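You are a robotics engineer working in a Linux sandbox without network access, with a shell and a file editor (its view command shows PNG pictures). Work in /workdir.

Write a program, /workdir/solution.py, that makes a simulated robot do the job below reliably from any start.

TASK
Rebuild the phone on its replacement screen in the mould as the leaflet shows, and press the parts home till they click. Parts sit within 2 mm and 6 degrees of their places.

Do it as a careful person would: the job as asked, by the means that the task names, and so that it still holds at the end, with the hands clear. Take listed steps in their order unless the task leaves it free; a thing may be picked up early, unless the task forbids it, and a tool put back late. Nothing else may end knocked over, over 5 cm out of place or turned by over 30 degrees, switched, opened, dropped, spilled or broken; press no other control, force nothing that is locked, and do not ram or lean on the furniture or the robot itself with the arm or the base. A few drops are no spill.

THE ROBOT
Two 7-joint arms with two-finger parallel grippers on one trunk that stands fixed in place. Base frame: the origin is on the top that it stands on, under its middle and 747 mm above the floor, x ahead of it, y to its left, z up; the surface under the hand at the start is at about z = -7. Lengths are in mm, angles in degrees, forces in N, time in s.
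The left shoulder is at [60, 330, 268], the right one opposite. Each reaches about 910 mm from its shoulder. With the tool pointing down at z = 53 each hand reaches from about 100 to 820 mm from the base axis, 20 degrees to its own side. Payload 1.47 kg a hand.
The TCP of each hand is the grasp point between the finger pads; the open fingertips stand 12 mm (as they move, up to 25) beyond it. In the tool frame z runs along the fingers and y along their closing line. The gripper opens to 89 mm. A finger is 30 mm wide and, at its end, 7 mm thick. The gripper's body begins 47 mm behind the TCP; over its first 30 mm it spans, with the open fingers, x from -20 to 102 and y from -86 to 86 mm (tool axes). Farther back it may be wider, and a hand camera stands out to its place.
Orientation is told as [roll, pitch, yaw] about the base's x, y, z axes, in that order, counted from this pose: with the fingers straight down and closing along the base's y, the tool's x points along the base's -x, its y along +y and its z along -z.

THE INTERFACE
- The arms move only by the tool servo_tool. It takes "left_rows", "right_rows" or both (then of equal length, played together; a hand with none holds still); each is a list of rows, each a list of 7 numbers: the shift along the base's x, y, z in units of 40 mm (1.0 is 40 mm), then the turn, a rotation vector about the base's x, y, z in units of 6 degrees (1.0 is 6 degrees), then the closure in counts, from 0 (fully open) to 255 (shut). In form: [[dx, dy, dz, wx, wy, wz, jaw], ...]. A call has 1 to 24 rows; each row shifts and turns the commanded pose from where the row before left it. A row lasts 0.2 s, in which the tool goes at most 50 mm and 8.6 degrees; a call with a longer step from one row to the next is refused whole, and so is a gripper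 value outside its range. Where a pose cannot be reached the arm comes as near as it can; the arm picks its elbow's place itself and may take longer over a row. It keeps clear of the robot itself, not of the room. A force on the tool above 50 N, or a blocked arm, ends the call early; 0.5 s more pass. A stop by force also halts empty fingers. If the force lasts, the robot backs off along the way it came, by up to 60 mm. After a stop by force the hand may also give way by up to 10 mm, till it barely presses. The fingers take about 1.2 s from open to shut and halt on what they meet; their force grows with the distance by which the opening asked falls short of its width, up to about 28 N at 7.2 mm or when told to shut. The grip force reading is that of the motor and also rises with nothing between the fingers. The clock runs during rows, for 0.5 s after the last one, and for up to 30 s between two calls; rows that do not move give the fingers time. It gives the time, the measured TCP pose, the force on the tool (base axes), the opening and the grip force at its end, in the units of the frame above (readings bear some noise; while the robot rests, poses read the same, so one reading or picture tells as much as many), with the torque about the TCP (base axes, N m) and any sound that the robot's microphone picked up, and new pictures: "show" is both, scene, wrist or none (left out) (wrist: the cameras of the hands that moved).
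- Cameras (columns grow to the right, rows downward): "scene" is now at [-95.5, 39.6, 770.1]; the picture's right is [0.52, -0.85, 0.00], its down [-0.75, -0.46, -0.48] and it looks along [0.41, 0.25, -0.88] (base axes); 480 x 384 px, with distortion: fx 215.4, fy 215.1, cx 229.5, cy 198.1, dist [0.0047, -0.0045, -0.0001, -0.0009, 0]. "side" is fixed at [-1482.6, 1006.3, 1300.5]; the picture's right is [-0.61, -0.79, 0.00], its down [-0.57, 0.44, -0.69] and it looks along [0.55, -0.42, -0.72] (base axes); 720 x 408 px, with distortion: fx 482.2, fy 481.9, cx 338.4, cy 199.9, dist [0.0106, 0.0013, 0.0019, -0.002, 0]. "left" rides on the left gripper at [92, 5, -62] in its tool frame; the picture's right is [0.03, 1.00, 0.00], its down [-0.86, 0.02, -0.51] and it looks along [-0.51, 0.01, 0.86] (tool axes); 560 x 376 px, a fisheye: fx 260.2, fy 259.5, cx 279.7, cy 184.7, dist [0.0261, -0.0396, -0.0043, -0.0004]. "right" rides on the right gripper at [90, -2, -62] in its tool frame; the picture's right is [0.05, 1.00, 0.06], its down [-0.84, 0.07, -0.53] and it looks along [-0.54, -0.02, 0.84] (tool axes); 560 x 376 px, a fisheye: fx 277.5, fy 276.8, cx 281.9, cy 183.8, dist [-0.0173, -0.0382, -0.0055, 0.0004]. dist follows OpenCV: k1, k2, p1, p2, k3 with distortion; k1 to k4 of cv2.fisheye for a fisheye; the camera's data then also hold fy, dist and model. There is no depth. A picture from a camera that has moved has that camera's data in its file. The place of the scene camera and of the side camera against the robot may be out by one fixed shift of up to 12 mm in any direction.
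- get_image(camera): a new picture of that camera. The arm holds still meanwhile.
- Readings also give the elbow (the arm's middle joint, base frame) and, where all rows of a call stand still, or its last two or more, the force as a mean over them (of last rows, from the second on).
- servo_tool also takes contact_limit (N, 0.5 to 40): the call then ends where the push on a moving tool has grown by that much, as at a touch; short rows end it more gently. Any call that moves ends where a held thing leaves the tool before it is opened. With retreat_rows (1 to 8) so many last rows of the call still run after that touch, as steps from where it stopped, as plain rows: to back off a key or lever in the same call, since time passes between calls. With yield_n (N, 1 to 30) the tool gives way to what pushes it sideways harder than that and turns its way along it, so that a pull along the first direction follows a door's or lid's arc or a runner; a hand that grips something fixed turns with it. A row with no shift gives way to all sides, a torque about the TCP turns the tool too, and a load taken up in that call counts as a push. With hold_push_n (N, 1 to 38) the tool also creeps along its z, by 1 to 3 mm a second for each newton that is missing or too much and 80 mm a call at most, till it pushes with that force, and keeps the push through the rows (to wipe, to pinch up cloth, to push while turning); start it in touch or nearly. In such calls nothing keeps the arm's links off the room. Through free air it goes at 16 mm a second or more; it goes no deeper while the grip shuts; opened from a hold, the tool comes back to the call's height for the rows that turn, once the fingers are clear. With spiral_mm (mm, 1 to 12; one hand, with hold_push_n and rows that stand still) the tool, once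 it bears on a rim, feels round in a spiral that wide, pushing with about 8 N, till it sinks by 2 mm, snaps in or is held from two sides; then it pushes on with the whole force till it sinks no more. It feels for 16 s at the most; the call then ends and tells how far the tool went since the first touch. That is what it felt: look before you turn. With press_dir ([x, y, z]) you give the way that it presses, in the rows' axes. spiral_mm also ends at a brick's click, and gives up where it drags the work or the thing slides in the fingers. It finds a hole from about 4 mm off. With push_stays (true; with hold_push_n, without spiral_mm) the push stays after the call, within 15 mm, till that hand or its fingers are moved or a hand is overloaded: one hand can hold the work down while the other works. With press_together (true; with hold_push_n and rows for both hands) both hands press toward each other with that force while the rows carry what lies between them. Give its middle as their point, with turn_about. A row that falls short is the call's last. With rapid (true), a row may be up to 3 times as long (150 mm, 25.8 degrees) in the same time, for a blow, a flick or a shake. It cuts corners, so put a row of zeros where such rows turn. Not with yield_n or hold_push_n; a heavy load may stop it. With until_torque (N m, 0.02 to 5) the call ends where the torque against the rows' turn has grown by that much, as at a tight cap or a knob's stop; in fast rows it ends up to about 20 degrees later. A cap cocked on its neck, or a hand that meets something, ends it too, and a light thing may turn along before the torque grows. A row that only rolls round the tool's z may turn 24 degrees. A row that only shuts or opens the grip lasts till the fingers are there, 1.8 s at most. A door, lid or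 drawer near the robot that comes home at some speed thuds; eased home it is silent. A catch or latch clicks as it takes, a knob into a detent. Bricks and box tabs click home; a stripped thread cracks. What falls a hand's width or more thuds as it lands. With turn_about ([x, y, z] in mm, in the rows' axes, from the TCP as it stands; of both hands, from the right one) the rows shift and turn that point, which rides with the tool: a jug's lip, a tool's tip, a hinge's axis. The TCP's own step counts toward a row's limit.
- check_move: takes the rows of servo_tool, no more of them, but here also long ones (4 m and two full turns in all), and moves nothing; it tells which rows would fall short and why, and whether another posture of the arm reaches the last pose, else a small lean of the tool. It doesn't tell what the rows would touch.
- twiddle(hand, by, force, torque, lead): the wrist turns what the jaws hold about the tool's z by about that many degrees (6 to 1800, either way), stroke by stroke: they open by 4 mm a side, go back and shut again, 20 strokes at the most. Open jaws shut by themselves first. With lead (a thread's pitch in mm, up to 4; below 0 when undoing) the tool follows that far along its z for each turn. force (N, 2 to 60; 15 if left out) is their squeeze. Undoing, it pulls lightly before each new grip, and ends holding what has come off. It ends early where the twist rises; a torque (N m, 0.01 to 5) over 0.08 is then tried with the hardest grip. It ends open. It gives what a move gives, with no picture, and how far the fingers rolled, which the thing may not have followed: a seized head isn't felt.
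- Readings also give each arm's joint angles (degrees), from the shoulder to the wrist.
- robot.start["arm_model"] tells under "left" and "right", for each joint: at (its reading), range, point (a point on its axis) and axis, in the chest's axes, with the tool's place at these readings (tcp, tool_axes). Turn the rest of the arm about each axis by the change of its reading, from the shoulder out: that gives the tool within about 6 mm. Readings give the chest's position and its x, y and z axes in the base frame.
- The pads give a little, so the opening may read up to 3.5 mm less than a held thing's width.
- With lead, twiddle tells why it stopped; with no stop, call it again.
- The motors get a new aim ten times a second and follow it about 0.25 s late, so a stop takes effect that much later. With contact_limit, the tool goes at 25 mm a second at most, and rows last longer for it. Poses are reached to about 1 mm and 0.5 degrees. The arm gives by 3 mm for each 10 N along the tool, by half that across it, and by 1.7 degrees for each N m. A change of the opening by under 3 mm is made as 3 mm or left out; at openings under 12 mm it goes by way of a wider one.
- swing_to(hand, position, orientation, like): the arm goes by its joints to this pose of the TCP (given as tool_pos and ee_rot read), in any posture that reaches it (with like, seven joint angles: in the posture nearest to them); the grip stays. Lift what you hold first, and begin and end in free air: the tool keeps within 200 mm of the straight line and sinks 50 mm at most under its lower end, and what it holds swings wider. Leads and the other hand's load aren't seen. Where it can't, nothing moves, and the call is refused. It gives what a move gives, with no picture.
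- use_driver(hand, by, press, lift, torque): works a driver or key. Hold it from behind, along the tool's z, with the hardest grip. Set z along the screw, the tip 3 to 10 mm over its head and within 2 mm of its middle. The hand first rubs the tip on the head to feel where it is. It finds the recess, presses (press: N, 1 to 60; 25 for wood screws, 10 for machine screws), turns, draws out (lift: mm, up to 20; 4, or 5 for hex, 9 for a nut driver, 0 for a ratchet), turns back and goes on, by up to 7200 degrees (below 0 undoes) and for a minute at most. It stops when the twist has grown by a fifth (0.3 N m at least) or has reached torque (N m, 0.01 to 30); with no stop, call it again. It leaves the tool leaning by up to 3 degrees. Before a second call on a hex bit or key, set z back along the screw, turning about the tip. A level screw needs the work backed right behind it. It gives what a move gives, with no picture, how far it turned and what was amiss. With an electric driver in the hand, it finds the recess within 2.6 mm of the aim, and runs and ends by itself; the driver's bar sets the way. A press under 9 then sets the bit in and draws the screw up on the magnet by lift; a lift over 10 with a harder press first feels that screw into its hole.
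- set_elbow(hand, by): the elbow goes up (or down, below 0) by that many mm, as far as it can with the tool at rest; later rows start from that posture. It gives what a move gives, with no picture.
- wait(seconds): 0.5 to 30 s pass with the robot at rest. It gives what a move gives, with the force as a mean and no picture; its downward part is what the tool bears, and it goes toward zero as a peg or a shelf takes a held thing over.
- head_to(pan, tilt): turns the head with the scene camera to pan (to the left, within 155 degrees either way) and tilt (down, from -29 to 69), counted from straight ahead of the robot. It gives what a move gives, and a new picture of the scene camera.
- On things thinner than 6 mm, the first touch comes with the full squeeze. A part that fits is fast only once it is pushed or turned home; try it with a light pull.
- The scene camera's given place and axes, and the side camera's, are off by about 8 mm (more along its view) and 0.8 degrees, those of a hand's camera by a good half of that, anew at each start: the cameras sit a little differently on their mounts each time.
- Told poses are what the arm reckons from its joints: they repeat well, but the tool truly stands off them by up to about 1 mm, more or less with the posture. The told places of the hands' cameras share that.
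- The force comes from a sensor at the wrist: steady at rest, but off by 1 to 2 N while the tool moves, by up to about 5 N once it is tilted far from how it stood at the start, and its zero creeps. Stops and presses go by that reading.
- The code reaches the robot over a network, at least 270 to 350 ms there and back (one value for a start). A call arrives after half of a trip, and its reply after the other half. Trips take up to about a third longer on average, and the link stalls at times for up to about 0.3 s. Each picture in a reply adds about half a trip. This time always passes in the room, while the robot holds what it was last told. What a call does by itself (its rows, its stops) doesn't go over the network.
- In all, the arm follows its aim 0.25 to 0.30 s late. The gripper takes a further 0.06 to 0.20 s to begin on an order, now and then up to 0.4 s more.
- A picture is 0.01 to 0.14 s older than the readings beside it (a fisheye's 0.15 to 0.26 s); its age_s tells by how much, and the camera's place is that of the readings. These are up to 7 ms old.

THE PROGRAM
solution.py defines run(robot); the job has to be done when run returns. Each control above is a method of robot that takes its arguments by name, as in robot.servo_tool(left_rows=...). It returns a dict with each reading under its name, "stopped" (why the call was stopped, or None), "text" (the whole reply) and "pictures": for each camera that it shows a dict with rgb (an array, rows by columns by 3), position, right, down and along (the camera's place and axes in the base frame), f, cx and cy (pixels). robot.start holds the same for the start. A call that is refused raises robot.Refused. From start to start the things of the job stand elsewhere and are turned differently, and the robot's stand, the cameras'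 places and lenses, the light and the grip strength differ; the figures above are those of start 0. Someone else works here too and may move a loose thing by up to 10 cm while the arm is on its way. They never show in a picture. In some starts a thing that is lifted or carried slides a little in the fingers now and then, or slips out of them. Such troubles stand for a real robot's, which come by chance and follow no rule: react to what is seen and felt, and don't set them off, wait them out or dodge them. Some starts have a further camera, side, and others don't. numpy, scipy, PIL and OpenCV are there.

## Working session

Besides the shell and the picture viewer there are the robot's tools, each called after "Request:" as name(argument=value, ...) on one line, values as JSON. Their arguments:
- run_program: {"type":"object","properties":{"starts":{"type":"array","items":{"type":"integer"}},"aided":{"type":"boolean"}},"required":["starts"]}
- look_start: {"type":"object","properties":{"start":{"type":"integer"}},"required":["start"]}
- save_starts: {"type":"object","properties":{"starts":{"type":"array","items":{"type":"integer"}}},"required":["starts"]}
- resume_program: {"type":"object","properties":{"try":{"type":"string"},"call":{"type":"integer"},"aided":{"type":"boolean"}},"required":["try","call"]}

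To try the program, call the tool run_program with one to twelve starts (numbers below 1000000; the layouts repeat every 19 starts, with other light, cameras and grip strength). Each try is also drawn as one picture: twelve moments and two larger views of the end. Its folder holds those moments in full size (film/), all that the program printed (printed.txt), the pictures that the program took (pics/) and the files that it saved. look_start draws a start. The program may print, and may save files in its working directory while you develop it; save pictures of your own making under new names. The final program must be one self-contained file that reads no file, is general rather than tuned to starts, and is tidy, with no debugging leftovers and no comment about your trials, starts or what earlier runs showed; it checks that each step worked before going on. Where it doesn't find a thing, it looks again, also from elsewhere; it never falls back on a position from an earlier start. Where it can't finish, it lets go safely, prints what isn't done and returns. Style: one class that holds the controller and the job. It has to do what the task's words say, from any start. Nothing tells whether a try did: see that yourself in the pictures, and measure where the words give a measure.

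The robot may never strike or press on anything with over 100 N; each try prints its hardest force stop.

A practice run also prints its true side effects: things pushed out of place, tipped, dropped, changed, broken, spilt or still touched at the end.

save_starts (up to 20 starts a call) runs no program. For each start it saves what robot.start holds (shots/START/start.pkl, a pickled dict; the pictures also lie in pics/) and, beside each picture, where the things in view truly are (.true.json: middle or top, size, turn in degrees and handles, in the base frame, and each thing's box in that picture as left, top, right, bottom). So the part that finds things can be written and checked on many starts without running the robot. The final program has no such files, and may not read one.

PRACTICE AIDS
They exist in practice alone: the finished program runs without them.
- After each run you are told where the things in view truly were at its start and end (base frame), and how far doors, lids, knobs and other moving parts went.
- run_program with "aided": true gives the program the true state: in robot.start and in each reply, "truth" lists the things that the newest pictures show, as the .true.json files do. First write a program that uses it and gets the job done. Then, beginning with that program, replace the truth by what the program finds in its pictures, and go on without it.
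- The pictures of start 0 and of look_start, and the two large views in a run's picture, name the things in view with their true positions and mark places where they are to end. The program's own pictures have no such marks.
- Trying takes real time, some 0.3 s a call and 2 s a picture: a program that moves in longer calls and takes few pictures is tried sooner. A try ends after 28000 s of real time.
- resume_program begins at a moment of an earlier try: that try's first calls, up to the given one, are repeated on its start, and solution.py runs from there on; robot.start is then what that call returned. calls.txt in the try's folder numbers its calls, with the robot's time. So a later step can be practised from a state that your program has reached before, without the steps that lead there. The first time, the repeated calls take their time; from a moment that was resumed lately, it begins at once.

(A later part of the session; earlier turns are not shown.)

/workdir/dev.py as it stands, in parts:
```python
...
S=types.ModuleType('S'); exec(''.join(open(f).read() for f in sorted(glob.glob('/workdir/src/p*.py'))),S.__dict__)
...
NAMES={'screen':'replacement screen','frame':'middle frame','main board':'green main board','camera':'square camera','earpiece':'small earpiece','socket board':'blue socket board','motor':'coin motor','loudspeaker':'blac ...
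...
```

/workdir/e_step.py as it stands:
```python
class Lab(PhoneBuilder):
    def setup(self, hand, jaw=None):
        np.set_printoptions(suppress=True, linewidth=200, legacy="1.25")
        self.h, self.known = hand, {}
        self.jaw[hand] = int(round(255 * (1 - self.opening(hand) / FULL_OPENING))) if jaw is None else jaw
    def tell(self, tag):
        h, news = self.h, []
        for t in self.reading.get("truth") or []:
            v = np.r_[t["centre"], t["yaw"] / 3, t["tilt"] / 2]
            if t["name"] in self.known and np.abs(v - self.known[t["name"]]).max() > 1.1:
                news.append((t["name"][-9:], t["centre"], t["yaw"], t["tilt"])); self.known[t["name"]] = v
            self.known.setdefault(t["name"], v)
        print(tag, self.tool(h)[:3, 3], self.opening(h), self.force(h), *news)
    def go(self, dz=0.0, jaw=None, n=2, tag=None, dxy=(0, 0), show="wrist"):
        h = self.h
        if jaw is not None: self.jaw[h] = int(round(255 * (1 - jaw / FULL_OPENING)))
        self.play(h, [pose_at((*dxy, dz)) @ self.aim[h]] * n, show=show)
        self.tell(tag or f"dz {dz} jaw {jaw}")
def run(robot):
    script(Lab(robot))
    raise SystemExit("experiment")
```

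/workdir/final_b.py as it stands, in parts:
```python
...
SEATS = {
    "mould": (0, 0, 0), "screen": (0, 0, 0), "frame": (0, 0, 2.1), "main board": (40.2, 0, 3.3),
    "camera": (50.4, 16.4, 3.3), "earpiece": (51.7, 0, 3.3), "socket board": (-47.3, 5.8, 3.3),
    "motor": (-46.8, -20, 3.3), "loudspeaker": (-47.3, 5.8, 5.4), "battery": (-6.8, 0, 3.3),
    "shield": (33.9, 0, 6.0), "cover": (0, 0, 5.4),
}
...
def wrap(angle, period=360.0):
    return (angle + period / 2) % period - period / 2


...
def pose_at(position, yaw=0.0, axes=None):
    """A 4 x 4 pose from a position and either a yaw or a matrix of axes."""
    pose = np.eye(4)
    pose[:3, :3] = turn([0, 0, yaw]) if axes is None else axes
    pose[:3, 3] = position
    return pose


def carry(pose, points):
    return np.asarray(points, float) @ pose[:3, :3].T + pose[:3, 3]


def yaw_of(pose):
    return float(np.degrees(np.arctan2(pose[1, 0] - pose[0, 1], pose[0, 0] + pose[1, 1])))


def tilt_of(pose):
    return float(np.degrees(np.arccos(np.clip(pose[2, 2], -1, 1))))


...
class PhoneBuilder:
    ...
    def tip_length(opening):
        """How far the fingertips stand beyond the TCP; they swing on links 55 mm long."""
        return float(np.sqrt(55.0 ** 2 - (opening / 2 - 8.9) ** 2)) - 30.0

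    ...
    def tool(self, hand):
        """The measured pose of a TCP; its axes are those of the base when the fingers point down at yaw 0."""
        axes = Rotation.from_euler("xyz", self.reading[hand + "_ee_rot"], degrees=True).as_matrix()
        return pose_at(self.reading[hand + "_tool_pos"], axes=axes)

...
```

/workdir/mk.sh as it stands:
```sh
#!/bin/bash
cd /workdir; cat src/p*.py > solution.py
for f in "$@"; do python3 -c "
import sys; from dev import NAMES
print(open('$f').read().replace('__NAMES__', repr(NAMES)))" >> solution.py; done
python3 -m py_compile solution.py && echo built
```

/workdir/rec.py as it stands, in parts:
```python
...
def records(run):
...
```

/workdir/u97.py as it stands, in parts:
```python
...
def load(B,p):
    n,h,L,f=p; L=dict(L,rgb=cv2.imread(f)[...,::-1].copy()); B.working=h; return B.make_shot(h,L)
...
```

Request:
resume_program(try="078_start1021", call=292, aided=true)

```text
start 1021: the program crashed; ended at 818 s after 1 calls; force stops 0; side effects: rb port is still touched; picture: runs/081_start1021/film.png
truly, at the start (base frame, mm): replacement screen middle [343.0, 178.0, 10.0], turned 26.0 degrees; small earpiece middle [238.0, -388.0, 9.0], turned -103.0 degrees; coin motor middle [237.0, -453.0, 9.0], turned 105.0 degrees; middle frame middle [281.0, 247.0, 11.0], turned 36.0 degrees; green main board middle [334.0, -359.0, 9.0], turned -68.0 degrees; square camera middle [328.0, -469.0, 10.0], turned 101.0 degrees; blue socket board middle [242.0, -248.0, 9.0], turned 101.0 degrees; black loudspeaker middle [241.0, -321.0, 9.0], turned -80.0 degrees; flat battery middle [337.0, -262.0, 10.0], turned 102.0 degrees; steel shield middle [328.0, -412.0, 9.0], turned 67.0 degrees; blue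 rear cover middle [229.0, 319.0, 8.0], turned 35.0 degrees; leaflet middle [522.0, -125.0, 119.0], turned -84.0 degrees; shell rest middle [283.0, 250.0, 1.0], turned -49.0 degrees
truly, at the end (base frame, mm): replacement screen middle [315.0, -64.0, 16.0], turned -85.0 degrees; small earpiece middle [320.0, -115.0, 20.0], turned -85.0 degrees; coin motor middle [237.0, -453.0, 9.0], turned 105.0 degrees; middle frame middle [315.0, -64.0, 19.0], turned -85.0 degrees; green main board middle [319.0, -104.0, 20.0], turned -86.0 degrees; square camera middle [336.0, -112.0, 21.0], turned -88.0 degrees; blue socket board middle [316.0, -17.0, 29.0], turned -85.0 degrees; black loudspeaker middle [241.0, -321.0, 9.0], turned -80.0 degrees; flat battery middle [337.0, -262.0, 10.0], turned 102.0 degrees; steel shield middle [327.0, -412.0, 9.0], turned 67.0 degrees; blue rear cover middle [229.0, 319.0, 8.0], turned 35.0 degrees; leaflet middle [522.0, -125.0, 119.0], turned -84.0 degrees; shell rest middle [283.0, 250.0, 1.0], turned -49.0 degrees; component rest middle [285.0, -352.0, 1.0], turned -91.0 degrees
start [315.2 -17.2  47.5] 34.1 [-0.3  0.1 -0.1]
       [(' frame', [315.0, -64.0, 19.0], -85.0, 0), (' board', [316.0, -16.0, 29.0], -85.0, 0)] None stopped in row 5 (right hand): the force on the tool changed by as much as was asked; the commanded pose now lies on the row's line, as far along as the tool got
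, -140.0]
chest position: [-0.0, -0.0, 267.9]
chest axes: [[1.0, 0.0, 0.0], [0.0, 1.0, 0.0], [0.0, 0.0, 1.0]]
head pan, tilt: [-5.7, 65.2]
stopped in row 5 (right hand): the force on the tool changed by as much as was asked; the commanded pose now lies on the row's line, as far along as the tool got
       [(' frame', [315.0, -64.0, 19.0], -85.0, 0), (' board', [316.0, -16.0, 29.0], -85.0, 0)] None stopped in row 5 (right hand): the force on the tool changed by as much as was asked; the commanded pose now lies on the row's line, as far along as the tool got
experiment
```

```bash
cd /workdir
cat src/p4*.py; cat u85.py
```

```text
    # ---- Arms ----

    def tool(self, hand):
        """The measured pose of a TCP; its axes are those of the base when the fingers point down at yaw 0."""
        axes = Rotation.from_euler("xyz", self.reading[hand + "_ee_rot"], degrees=True).as_matrix()
        return pose_at(self.reading[hand + "_tool_pos"], axes=axes)

    def opening(self, hand):
        return float(self.reading[hand + "_gripper_width"])

    def force(self, hand):
        return np.array(self.reading[hand + "_force"], float)

    def joints(self, hand):
        return np.array(self.reading[hand + "_joint angles"], float)

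    def shoulder(self, hand):
        return np.array(self.robot.start["arm_model"][hand]["point"][0][:2], float)

    def polar(self, hand, position):
        """The distance and the bearing of a place from a shoulder."""
        x, y = np.asarray(position)[:2] - self.shoulder(hand)
        return float(np.hypot(x, y)), float(np.degrees(np.arctan2(y, x)))

    def around(self, hand, distance, bearing, z):
        return np.r_[self.shoulder(hand) + distance * turn([0, 0, bearing])[:2, 0], z]

    def wrist_for(self, hand, pose):
        """The angle of the last joint that a pose takes with the elbow up, counted like a yaw."""
        return wrap(yaw_of(pose) - self.polar(hand, pose[:3, 3])[1] + 180)

    def wrist_now(self, hand):
        joint = SIDE[hand] * self.joints(hand)[6]
        return joint + wrap(self.wrist_for(hand, self.aim[hand]) - joint)

    def note(self, reply):
        """Keeps the readings of a reply, and the sounds of clips that take or let go."""
        self.reading = reply
        self.clip_sounds += re.findall("snap|click|pop", str(reply.get("heard")))
        for line in reply["text"].split("\n"):  # DEV
            if not line.startswith(("left_", "right_", "chest", "head", "clock", "stops so far")) and "joints allow" not in line and "as much as was asked" not in line:  # DEV
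                print("     |", reply["clock"], line.replace("the force on the tool changed by as much as was asked; the commanded pose now lies on the row's line, as far along as the tool got", "touch")[:260])  # DEV
        return reply

    def rows_to(self, hand, poses):
        rows, last = [], self.aim[hand]
        for pose in poses:
            spin = Rotation.from_matrix(pose[:3, :3] @ last[:3, :3].T).as_rotvec(degrees=True)
            rows.append([float(v) for v in np.r_[(pose[:3, 3] - last[:3, 3]) / 40, spin / 6]] + [self.jaw[hand]])
            last = pose
        return rows

    def play(self, hand, poses, show=None, **options):
        """Takes a hand through poses, one a row. Tells whether it got to the last."""
        for first in range(0, len(poses), 24):
            chunk = poses[first:first + 24]
            if show and first + 24 >= len(poses):
                options["show"] = show
            reply = self.note(self.robot.servo_tool(**{hand + "_rows": self.rows_to(hand, chunk)}, **options))
            self.aim[hand] = chunk[-1].copy()
            short = "out of reach" in reply["text"] and np.abs(between(chunk[-1], self.tool(hand))).max() > 1.5
            if reply["stopped"] or short:
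                self.aim[hand] = self.tool(hand)
                return False
        return True

    @staticmethod
    def line(start, end, stride):
        """Poses that lead straight from one pose to another."""
        twist = between(start, end)
        count = int(max(np.linalg.norm(twist[:3]) / stride, np.linalg.norm(twist[3:]) / min(8.0, stride))) + 1
        return [moved(start, twist * k / count) for k in range(1, count + 1)]

    def wrist_room(self, hand, wrist, margin=0.0):
        """The nearest place to a given one where a wrist has room beside both arms' bases."""
        for arm, nearest in ((OTHER[hand], NEAREST_OTHER), (hand, NEAREST)):
            distance, bearing = self.polar(arm, wrist)
            wrist = self.around(arm, max(distance, nearest + margin), bearing, wrist[2])
        return wrist

    def leaned_in_reach(self, hand, pose, margin=1.0):
        """A pose leaned about its fingertips away from an arm's base, as far as the wrist needs there."""
        pivot = carry(pose, (0, 0, -22))
        for _ in range(3):
            wrist = carry(pose, (0, 0, WRIST_HEIGHT))
            axis = np.cross(unit(wrist - pivot), unit(self.wrist_room(hand, wrist, margin) - pivot))
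            pose = pose_at(pivot, axes=turn(np.degrees(axis))) @ pose_at(-pivot) @ pose
        return pose

    def crossing(self, hand, start, end, wrist, stride):
        """Poses from one pose to another that keep off the arms' bases and the stop of the last joint."""
        bearings = [self.polar(hand, pose[:3, 3])[1] for pose in (start, end)]
        yaws = yaw_of(start) + np.array([0, bearings[1] - bearings[0] + self.wrist_for(hand, end) - wrist])
        track = np.linspace(*[np.r_[carry(pose, (0, 0, WRIST_HEIGHT))[:2], pose[2, 3], yaw,
                                    between(pose_at(pose[:3, 3], yaw), pose)[3:]]
                              for pose, yaw in zip((start, end), yaws)], 101)
        track[:, :3] = [self.wrist_room(hand, place) for place in track[:, :3]]
        steps = np.diff(track, axis=0)
        effort = np.r_[0, np.cumsum(np.maximum(np.linalg.norm(steps[:, :3], axis=1) / stride
                                               + np.linalg.norm(steps[:, 4:], axis=1) * 4 / stride,
                                               np.linalg.norm(steps[:, 3:], axis=1) / 7.5) + 1e-9)]
        marks = np.linspace(0, effort[-1], int(effort[-1]) + 2)[1:-1]
        poses = []
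        for row in np.array([np.interp(marks, effort, column) for column in track.T]).T:
            axes = turn([0, 0, row[3]]) @ turn(row[4:])
            poses.append(pose_at(row[:3] - WRIST_HEIGHT * axes[:, 2] * (1, 1, 0), axes=axes))
        return poses + self.line(poses[-1] if poses else start, end, 1.05 * stride)

    def route(self, hand, goal, height, start=None, stride=40.0):
        """Poses that lead up to a height if need be, across and down to a goal."""
        wrist = self.wrist_now(hand) if start is None else self.wrist_for(hand, start)
        start = self.aim[hand] if start is None else start
        above_start, above_goal = start.copy(), goal.copy()
        above_start[2, 3], above_goal[2, 3] = max(start[2, 3], height), max(goal[2, 3], height)
        poses = self.line(start, above_start, 20.0) if start[2, 3] < height else []
        poses += self.crossing(hand, above_start, above_goal, wrist, stride)
        return poses + ([above_goal] + self.line(above_goal, goal, 15.0) if goal[2, 3] < height else [])

    def can_go(self, hand, poses):
        """Asks the arm whether it can go to a pose over the work, and from there straight through some more."""
        there = self.route(hand, poses[0], 0)
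        reply = self.robot.check_move(**{hand + "_rows": self.rows_to(hand, there[::len(there) // 8 + 1] + poses)})
        return "would fall short" not in reply["text"]

    def back_off(self, hand):
        """Takes a hand up and away from an arm's base, where the robot holds it back for being too near."""
        free = self.leaned_in_reach(hand, raised(self.aim[hand], 3), 25.0)
        poses = self.line(self.aim[hand], free, 3.0) + self.line(free, raised(free, 30), 5.0)
        if not self.play(hand, poses, contact_limit=15.0):
            position = self.aim[hand][:3, 3]
            outward = unit(position[:2] - self.shoulder(self.nearer_hand(position)))
            free = pose_at((*50 * outward, 30)) @ self.aim[hand]
            self.play(hand, self.line(self.aim[hand], free, 5.0), contact_limit=8.0)

    def swing(self, hand, pose):
        """Takes an arm by its joints to a pose, with the elbow up."""
        bearing = self.polar(hand, pose[:3, 3])[1]
        like = [-SIDE[hand] * bearing, -15, 0, 140, 0, 55, SIDE[hand] * self.wrist_for(hand, pose)]
        try:
            self.note(self.robot.swing_to(hand=hand, position=[float(v) for v in pose[:3, 3]],
                                          orientation=[0.0, 0.0, yaw_of(pose)], like=[float(v) for v in like]))
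        except self.robot.Refused as refusal:
            print("swing refused", refusal)  # DEV
            return False
        self.aim[hand] = self.tool(hand) if self.reading["stopped"] else pose.copy()
        return not self.reading["stopped"]

    def jaws(self, hand, opening):
        jaw = int(round(255 * (1 - opening / FULL_OPENING)))
        if jaw != self.jaw[hand]:
            self.jaw[hand] = jaw
            self.play(hand, [self.aim[hand]] * 2)

    def feel(self, hand, goal, stride=1.0):
        """Moves a hand slowly toward a pose. Tells whether it touched something on the way."""
        self.play(hand, self.line(self.aim[hand], goal, stride) + [goal] * 2, contact_limit=2.0)
        if not self.reading["stopped"] and np.abs(between(goal, self.tool(hand))).max() > 2.5:
            self.aim[hand] = self.tool(hand)
            raise RuntimeError(f"the {hand} hand does not get to its place")
        return bool(self.reading["stopped"])

    def travel(self, hand, goal, show=None):
        """Takes an empty hand over the work to a pose and lets it come to rest. Tells whether it got there."""
        pad = self.mould[hand][2, 3]
        height = pad + (150 if self.aim[hand][2, 3] > pad + 250 else 47)
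        arrived = self.play(hand, self.route(hand, goal, height) + [goal] * (4 if show else 2), show)
        if self.reading["stopped"]:
            raise RuntimeError(f"the {hand} hand was stopped: {self.reading['stopped']}")
        if not arrived:
            self.back_off(hand)
        self.drift.append((hand[0], *(self.tool(hand) - self.aim[hand])[:3, 3].round(1).tolist()))  # DEV
        self.trim(hand)
        return arrived

    def trim(self, hand):
        """Draws the reckoned aim toward the pose of a hand at rest in free air, as sums of rows drift."""
        self.aim[hand] = moved(self.aim[hand], between(self.aim[hand], self.tool(hand)) / 2)

    def shot(self, hand):
        return self.make_shot(hand, self.reading["pictures"][hand], self.tool(hand), self.opening(hand))

    def look(self, hand, goal):
        """A picture from a pose, or from as near to it as the arm gets."""
        if not self.travel(hand, goal, show="wrist"):
            self.play(hand, [self.aim[hand]] * 4, show="wrist")
        return self.shot(hand)

    def on_table(self, points):
        """Places in the mould's axes: x runs along the table, and y back toward the leaflet and the wall."""
        return carry(np.linalg.inv(self.mould[self.working]), points)

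    def strain(self, hand, pose):
        """How awkward a pose is for an arm; infinite where it is out of reach."""
        reach, room = (self.polar(arm, carry(pose, (0, 0, WRIST_HEIGHT)))[0] for arm in (hand, OTHER[hand]))
        wrist = abs(self.wrist_for(hand, pose))
        if not NEAREST < reach < FARTHEST or room < NEAREST_OTHER or wrist > 165 or tilt_of(pose) > TOPPLE + 1:
            return np.inf
        body = carry(pose, [(-120, 0, 60), (-60, 0, 60), (0, 25, 30), (0, -25, 30)])
        gap = min(self.polar(arm, point)[0] for arm in HANDS for point in body[1:])
        inward = np.degrees(pose[:2, 2] @ unit(self.shoulder(hand) - pose[:2, 3]))
        straight_wrist = inward - np.interp(reach, (350, 700), (9, 32))
        excess = np.array([tilt_of(pose), straight_wrist, reach - 670, 120 - gap, wrist - 120,
                           self.on_table(body[0])[1] - 130])
        return float(np.maximum(excess, 0) @ (0.12, 0.5, 0.08, 0.2, 0.04, 0.02))

    def twist(self, hand):
        """How far the upper arm or the forearm is rolled away from the posture with the elbow up."""
        return np.abs(self.joints(hand)[[2, 4]] * (1, 0.6)).max()

    def raise_elbow(self, hand):
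        """Brings an elbow that has drifted aside back up, so that it does not swing out into the room."""
        if self.twist(hand) > 25:
            with suppress(self.robot.Refused):
                self.note(self.robot.set_elbow(hand=hand, by=200))
                print("   elbow", hand, round(self.twist(hand)), between(self.aim[hand], self.tool(hand)).round(1))  # DEV

    def parking(self, hand, places):
        """The cost and the bearing of the best way to keep an arm clear of the other one's work at some places."""
        work = np.concatenate([np.linspace(self.shoulder(OTHER[hand]), place[:2], 8) for place in places])
        now = self.polar(hand, self.aim[hand][:3, 3])[1]
        options = []
        for bearing in SIDE[hand] * np.arange(-60, 111, 10):
            gaps = np.array([np.linalg.norm(work - self.around(hand, distance, bearing, 0)[:2], axis=1).min()
                             for distance in (300, -85)])
            x, y, _ = self.on_table([self.around(hand, 300, angle, 0) for angle in np.linspace(now, bearing, 10)]).T
            excess = np.r_[(300, 220) - gaps, y.max() - max(200, y[0] + 1), abs(x[-1]) - 520, abs(bearing - now)]
            options.append((np.maximum(excess, 0) @ (1 / 15, 1 / 30, 1 / 3, 1 / 100, 1 / 1000), bearing))
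        return min(options)

    def park(self, hand, bearing=None):
        """Lifts a hand high over the work, draws it in with its elbow up, and feels its way round to a bearing."""
        self.raise_elbow(hand)
        now = SIDE[hand] * max(SIDE[hand] * self.polar(hand, self.aim[hand][:3, 3])[1], -60)
        wrist = float(np.clip(self.wrist_now(hand), -80, 80))
        low, high, aside = (pose_at(self.around(hand, 300, angle, z), angle + 180 + wrist)
                            for angle, z in ((now, 370), (now, 470), (now if bearing is None else bearing, 470)))
        for _ in range(3):
            height = self.aim[hand][2, 3]
            if height < 350 and not self.play(hand, self.route(hand, low, min(height + 40, 370))):
                self.back_off(hand)
        if np.abs(between(self.aim[hand], high)).max() > 5:
            self.play(hand, self.route(hand, high, 0) + [high] * 2)
        if self.twist(hand) > 35:
            self.swing(hand, high)
        if np.abs(between(self.aim[hand], aside)).max() > 5:
            self.play(hand, self.route(hand, aside, 0), contact_limit=15.0)
            if self.reading["stopped"]:
                self.play(hand, self.route(hand, high, 0, stride=10.0)[:4])

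    def make_room(self, hand, places):
        """Parks the other arm away from where a hand is going to work."""
        self.working = hand
        self.park(OTHER[hand], self.parking(OTHER[hand], places)[1])
        self.raise_elbow(hand)
        if self.twist(hand) > 55:
            self.park(hand)
# outcome of each lay-in of a small part against its fall
from rec import *
import re
rows=[]
for d in sorted(glob.glob('runs/0[4-9]*')):
    if int(d[5:8])<46 or d[5:8]=='048': continue
    try: R=pickle.load(open(d+'/records.pkl','rb'))
    except Exception: continue
    falls=re.findall(r'put (\d) (True|False) \[([^\]]*)\] fall (\S+)',open(d+'/log.txt').read())
    H=[i for i,r in enumerate(R) if r['tag']=='held']
    if len(H)!=len(falls): continue
    for i,f in zip(H,falls):
        r=R[i]
        if r['name'] not in S.POCKETED or not r['truth'] or i+1>=len(R): continue
        t0=[t for t in r['truth'] if t['name']==NAMES[r['name']]]; t1=[t for t in R[i+1]['truth'] if t['name']==NAMES[r['name']]]
        seat=r['mould']@r['phone']@S.pose_at(np.multiply(S.SEATS[r['name']],r['scale']))
        off=S.carry(np.linalg.inv(seat),t1[0]['centre']) if t1 else np.array([99,99,99.])
        rows.append((r['name'],d[5:],float(f[3]),round(S.tilt_of(r['shots'][0]['tool'])),t0[0]['tilt'] if t0 else -1,f[1][0],t1[0]['tilt'] if t1 else -1,np.hypot(*off[:2]).round(1)))
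for n in S.POCKETED:
    v=[x for x in rows if x[0]==n]
    for lo,hi in((0,3),(3,4.5),(4.5,5.5),(5.5,20)):
        w=[x for x in v if lo<=x[2]<hi]
        print(n,lo,hi,len(w),'flat',sum(x[6]<4 and x[7]<2.5 for x in w),'tilted',sum(4<=x[6]<30 and x[7]<4 for x in w),'bad',[x[1:] for x in w if x[6]>=30 or x[7]>=4])
```

```bash
cd /workdir && cat > u101.py <<'E'
# outcome of each lay-in of every part against its release height
from rec import *
import re
rows=[]
for d in sorted(glob.glob('runs/0[4-9]*')):
    if int(d[5:8])<46 or d[5:8]=='048': continue
    try: R=pickle.load(open(d+'/records.pkl','rb'))
    except Exception: continue
    falls=re.findall(r'put (\d) (True|False) \[([^\]]*)\] fall (\S+)',open(d+'/log.txt').read())
    H=[i for i,r in enumerate(R) if r['tag']=='held']
    if len(H)!=len(falls): continue
    for i,f in zip(H,falls):
        r=R[i]
        if not r['truth'] or i+1>=len(R): continue
        t0=[t for t in r['truth'] if t['name']==NAMES[r['name']]]; t1=[t for t in R[i+1]['truth'] if t['name']==NAMES[r['name']]]
        seat=r['mould']@r['phone']@S.pose_at(np.multiply(S.SEATS[r['name']],r['scale']))
        off=S.carry(np.linalg.inv(seat),t1[0]['centre']) if t1 else np.array([99,99,99.])
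        dz=float(f[2].split()[2])
        rows.append((r['name'],d[5:],float(f[3]),dz,f[1][0],int(f[0]),round(S.tilt_of(r['shots'][0]['tool'])),t1[0]['tilt'] if t1 else -1,np.hypot(*off[:2]).round(1),round(S.wrap(t1[0]['yaw']-S.yaw_of(seat),90)) if t1 else 0))
pickle.dump(rows,open('layins.pkl','wb'))
for n in S.ORDER:
    v=[x for x in rows if x[0]==n]; t=[x for x in v if x[4]=='T']
    print(n,len(v),'touched',len(t),'fall',np.percentile([x[2] for x in v],(10,50,90)),'dz when touched',np.round(sorted(x[3] for x in t),1)[::max(len(t)//12,1)], 'max', max([x[3] for x in t],default=0))
print([x[1:] for x in rows if x[0]=='socket board'])
E
python3 u101.py | sed 's/np.float64//g' | cut -c1-6000
```

```text
screen 85 touched 59 fall [ 0.   0.  11.1] dz when touched [-1.  -0.2 -0.   0.4  1.2  1.6  1.8  2.7  3.9  4.1  4.4  4.7  5.   5.2  5.6] max 5.9
frame 85 touched 72 fall [ 0.    2.   11.16] dz when touched [-1.7  0.4  0.9  1.2  1.3  1.7  1.8  1.9  2.1  2.2  2.5  2.7] max 3.78
main board 74 touched 35 fall [ 5.03  6.1  13.17] dz when touched [-0.6 -0.2 -0.  -0.   0.   0.1  0.1  0.1  0.2  0.2  0.2  0.2  0.3  0.4  0.4  0.4  0.6  0.7] max 0.69
camera 76 touched 2 fall [3.15 4.7  6.1 ] dz when touched [-0.3  0.4] max 0.35
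earpiece 74 touched 11 fall [2.56 3.85 5.4 ] dz when touched [-0.5 -0.2 -0.1 -0.1 -0.1  0.4  0.4  0.4  0.5  0.8  7.2] max 7.2
socket board 69 touched 16 fall [ 5.7   6.6  12.72] dz when touched [-0.6 -0.4 -0.   0.   0.1  0.3  0.3  0.4  0.5  0.5  0.5  0.5  0.5  0.6  0.6  0.7] max 0.69
motor 66 touched 3 fall [2.6  5.   7.25] dz when touched [0.4 0.4 0.5] max 0.5
loudspeaker 56 touched 18 fall [1.75 4.2  5.85] dz when touched [-0.7 -0.6 -0.5 -0.3 -0.2 -0.1 -0.   0.   0.1  0.3  0.4  0.4  0.5  0.6  0.6  1.3  1.5  1.7] max 1.71
battery 47 touched 28 fall [1.56 2.3  8.34] dz when touched [-0.1  0.1  0.2  0.2  0.2  0.3  0.3  0.4  0.4  0.5  0.5  0.6  0.7  0.8] max 1.74
shield 43 touched 23 fall [0.82 1.6  6.5 ] dz when touched [-0.8 -0.1  0.1  0.1  0.1  0.2  0.2  0.2  0.3  0.3  0.3  0.3  0.3  0.4  0.4  0.4  0.4  0.5  0.6  0.6  0.8  1.5  1.8] max 1.84
cover 42 touched 31 fall [ 0.    0.   11.19] dz when touched [-0.2 -0.   0.1  0.7  0.8  0.9  1.   1.2  1.2  1.4  1.6  2.1  2.4  2.7  5.2  6.2] max 6.2
[('046_start114', 6.8, 0.55, 'F', 2, 1, 0, (1.3), 0), ('046_start117', 5.1, 0.4, 'T', 2, 0, 0, (0.2), -1), ('046_start118', 5.9, 0.29, 'F', 4, 9, 0, (0.6), 3), ('046_start120', 5.8, 0.65, 'T', 1, 1, 0, (0.4), 0), ('046_start121', 6.0, -0.23, 'F', 0, 0, 1, (1.2), -9), ('046_start129', 5.1, 0.26, 'T', 3, 0, 0, (0.7), 1), ('046_start130', 5.2, 0.34, 'F', 2, 0, 0, (0.6), 3), ('050_start1002', 7.0, 0.23, 'F', 2, 3, 2, (1.1), 11), ('050_start1005', 6.5, -0.13, 'F', 3, 0, 0, (0.8), 1), ('052_start1020', 12.8, -0.0, 'F', 4, 14, 0, (0.5), 0), ('052_start1024', 6.3, 0.3, 'T', 0, 0, 0, (2.0), -3), ('052_start1025', 5.7, 0.49, 'T', 0, 0, 0, (0.9), -4), ('052_start1032', 6.1, 0.47, 'T', 0, 0, 0, (0.9), -3), ('052_start1034', 11.3, 0.43, 'F', 1, 16, 0, (1.2), 1), ('052_start1035', 8.0, 0.09, 'T', 0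, 11, 0, (0.8), 3), ('052_start1036', 5.4, 0.57, 'F', 0, 18, 0, (0.8), 0), ('052_start1037', 9.5, 0.02, 'F', 4, 8, 0, (0.9), 1), ('053_start1018', 9.0, 0.4, 'F', 0, 8, 0, (1.2), -1), ('053_start1020', 12.5, 0.13, 'F', 1, 14, 0, (1.0), 0), ('053_start1029', 6.3, 0.72, 'F', 0, 0, 0, (0.3), 0), ('053_start1030', 6.0, 0.2, 'F', 0, 12, 0, (2.5), 0), ('053_start1031', 4.6, 0.05, 'F', 0, 6, 0, (0.5), 0), ('053_start1033', 5.8, 0.32, 'F', 0, 0, 0, (1.2), 0), ('053_start1036', 5.9, -0.37, 'F', 3, 18, 0, (0.3), 1), ('055_start1030', 7.8, -0.12, 'F', 0, 18, 0, (1.9), -1), ('055_start1034', 11.0, 0.34, 'F', 0, 16, 0, (0.9), 0), ('055_start2003', 12.5, 0.31, 'F', 0, 16, 0, (1.5), 1), ('055_start2006', 10.1, 0.38, 'F', 0, 8, 7, (3.9), 0), ('055_start2022', 11.6, 0.57, 'F', 3, 16, 0, (0.8), 0), ('055_start2025', 9.9, -0.29, 'F', 4, 8, 0, (0.9), 0), ('055_start2041', 12.8, 0.1, 'F', 4, 16, 0, (0.8), 2), ('055_start2060', 13.1, 0.6, 'F', 1, 16, 0, (0.3), 3), ('056_start1030', 6.1, -0.43, 'T', 0, 9, 2, (1.6), 10), ('056_start2006', 9.8, -0.92, 'F', 4, 8, 0, (0.9), -1), ('056_start2008', 12.8, 0.61, 'F', 3, 14, 0, (0.1), 1), ('056_start2022', 12.5, 0.03, 'F', 0, 16, 0, (0.3), -4), ('056_start2044', 9.6, 0.2, 'F', 0, 8, 0, (1.0), -1), ('056_start2079', 9.2, 0.45, 'F', 0, 16, 0, (0.5), -1), ('056_start2098', 12.4, -0.33, 'F', 2, 16, 0, (1.4), -2), ('059_start1020', 12.7, 0.23, 'F', 0, 14, 0, (0.3), 0), ('059_start1025', 6.3, -0.13, 'F', 1, 0, 0, (0.7), 0), ('059_start1029', 6.4, 0.47, 'T', 0, 0, 0, (0.3), 1), ('059_start1032', 6.0, -0.0, 'T', 1, 0, 0, (1.3), 0), ('059_start1034', 11.5, -0.24, 'F', 0, 16, 0, (0.8), 1), ('059_start2003', 12.6, 0.53, 'F', 1, 16, 0, (0.4), 1), ('059_start2008', 13.1, -0.68, 'F', 1, 14, 0, (0.8), -3), ('059_start2022', 13.0, -0.62, 'F', 2, 16, 0, (0.5), 0), ('062_start3002',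 6.6, 0.49, 'F', 2, 0, 0, (0.8), 0), ('062_start3003', 6.5, 0.39, 'F', 0, 0, 0, (1.2), 1), ('062_start3004', 6.1, 0.01, 'T', 0, 0, 0, (1.0), 0), ('062_start3007', 6.4, 0.42, 'F', 2, 0, 0, (2.0), 0), ('062_start3009', 5.8, -0.33, 'F', 0, 0, 2, (1.0), 12), ('062_start3011', 8.7, 0.77, 'F', 2, 11, 0, (1.4), -1), ('062_start3013', 9.5, -0.03, 'F', 0, 8, 0, (0.7), -2), ('062_start3015', 7.9, -0.65, 'T', 0, 14, 0, (2.0), -2), ('062_start3016', 6.5, 0.04, 'F', 0, 4, 1, (1.6), 11), ('062_start3024', 6.5, 0.47, 'T', 0, 0, 0, (1.0), -1), ('071_start3990', 5.7, 0.76, 'F', 0, 0, 0, (0.4), -3), ('071_start3991', 5.9, 0.48, 'T', 2, 1, 0, (0.4), -2), ('071_start3992', 6.4, -0.13, 'F', 4, 0, 1, (0.5), 6), ('071_start3993', 6.5, 0.56, 'T', 0, 0, 0, (0.7), -1), ('071_start3994', 8.5, -0.19, 'F', 1, 19, 0, (1.0), 2), ('071_start3995', 5.9, 0.28, 'F', 0, 0, 1, (1.2), -8), ('071_start3996', 6.0, 0.69, 'T', 0, 0, 0, (1.1), 0), ('071_start3998', 12.7, -0.22, 'F', 4, 16, 5, (3.7), 18), ('071_start4001', 9.6, 0.32, 'F', 0, 7, 0, (1.6), 0), ('071_start4003', 12.9, 0.13, 'F', 0, 14, 6, (5.0), -15), ('071_start4006', 5.7, 0.23, 'F', 1, 0, 0, (1.3), 1), ('071_start4007', 5.7, 0.31, 'F', 1, 0, 0, (1.1), 0)]
```

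```bash
cd /workdir && cat > e_s.py <<'E'
def script(B):
    B.setup("right", 255)
    fr = lambda: print("      ", [(t["name"][-6:], t["centre"], t["yaw"], t["tilt"]) for t in B.reading.get("truth") or [] if any(k in t["name"] for k in ("socket", "frame"))], B.reading.get("heard"), B.reading["stopped"])
    print(B.tool("right").round(2), B.tip_length(34.1))
    B.go(0, n=2); fr()
    B.go(0, jaw=36.5, n=1); fr()
    B.go(0, jaw=41.1, n=2); fr()
E
./mk.sh e_step.py e_s.py
```

```text
built
```

Request:
resume_program(try="078_start1021", call=292, aided=true)

```text
start 1021: the program crashed; ended at 823 s after 3 calls; force stops 0; side effects: the hand isn't clear of rb screen; picture: runs/082_start1021/film.png
truly, at the start (base frame, mm): replacement screen middle [343.0, 178.0, 10.0], turned 26.0 degrees; small earpiece middle [238.0, -388.0, 9.0], turned -103.0 degrees; coin motor middle [237.0, -453.0, 9.0], turned 105.0 degrees; middle frame middle [281.0, 247.0, 11.0], turned 36.0 degrees; green main board middle [334.0, -359.0, 9.0], turned -68.0 degrees; square camera middle [328.0, -469.0, 10.0], turned 101.0 degrees; blue socket board middle [242.0, -248.0, 9.0], turned 101.0 degrees; black loudspeaker middle [241.0, -321.0, 9.0], turned -80.0 degrees; flat battery middle [337.0, -262.0, 10.0], turned 102.0 degrees; steel shield middle [328.0, -412.0, 9.0], turned 67.0 degrees; blue rear cover middle [229.0, 319.0, 8.0], turned 35.0 degrees; leaflet middle [522.0, -125.0, 119.0], turned -84.0 degrees; shell rest middle [283.0, 250.0, 1.0], turned -49.0 degrees
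truly, at the end (base frame, mm): replacement screen middle [315.0, -64.0, 16.0], turned -85.0 degrees; small earpiece middle [320.0, -115.0, 20.0], turned -85.0 degrees; middle frame middle [315.0, -64.0, 19.0], turned -85.0 degrees; green main board middle [318.0, -104.0, 20.0], turned -86.0 degrees; square camera middle [336.0, -112.0, 21.0], turned -88.0 degrees; blue socket board middle [320.0, -59.0, 19.0], turned -2.0 degrees; black loudspeaker middle [241.0, -321.0, 9.0], turned -80.0 degrees; flat battery middle [337.0, -262.0, 10.0], turned 102.0 degrees; steel shield middle [327.0, -412.0, 9.0], turned 67.0 degrees; blue rear cover middle [229.0, 319.0, 8.0], turned 35.0 degrees; leaflet middle [522.0, -125.0, 119.0], turned -84.0 degrees; shell rest middle [283.0, 250.0, 1.0], turned -49.0 degrees; component rest middle [285.0, -352.0, 1.0], turned -91.0 degrees
[[  0.09   0.99  -0.05 315.2 ]
 [ -1.     0.09  -0.01 -17.2 ]
 [ -0.01   0.05   1.    47.5 ]
 [  0.     0.     0.     1.  ]] 24.39280742892391
dz 0 jaw None [315.1 -17.2  47.5] 34.1 [-0.5  0.3 -0.1]
       [(' frame', [315.0, -64.0, 19.0], -85.0, 0), (' board', [316.0, -17.0, 29.0], -85.0, 0)] None None
dz 0 jaw 36.5 [315.1 -17.2  47.5] 36.9 [-0.6  0.1 -0.4] ('ket board', [320.0, -59.0, 19.0], -2.0, 0)
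       [(' frame', [315.0, -64.0, 19.0], -85.0, 0), (' board', [320.0, -59.0, 19.0], -2.0, 0)] None None
dz 0 jaw 41.1 [315.1 -17.2  47.5] 40.8 [-0.4  0.1 -0.3]
       [(' frame', [315.0, -64.0, 19.0], -85.0, 0), (' board', [320.0, -59.0, 19.0], -2.0, 0)] None None
experiment
```

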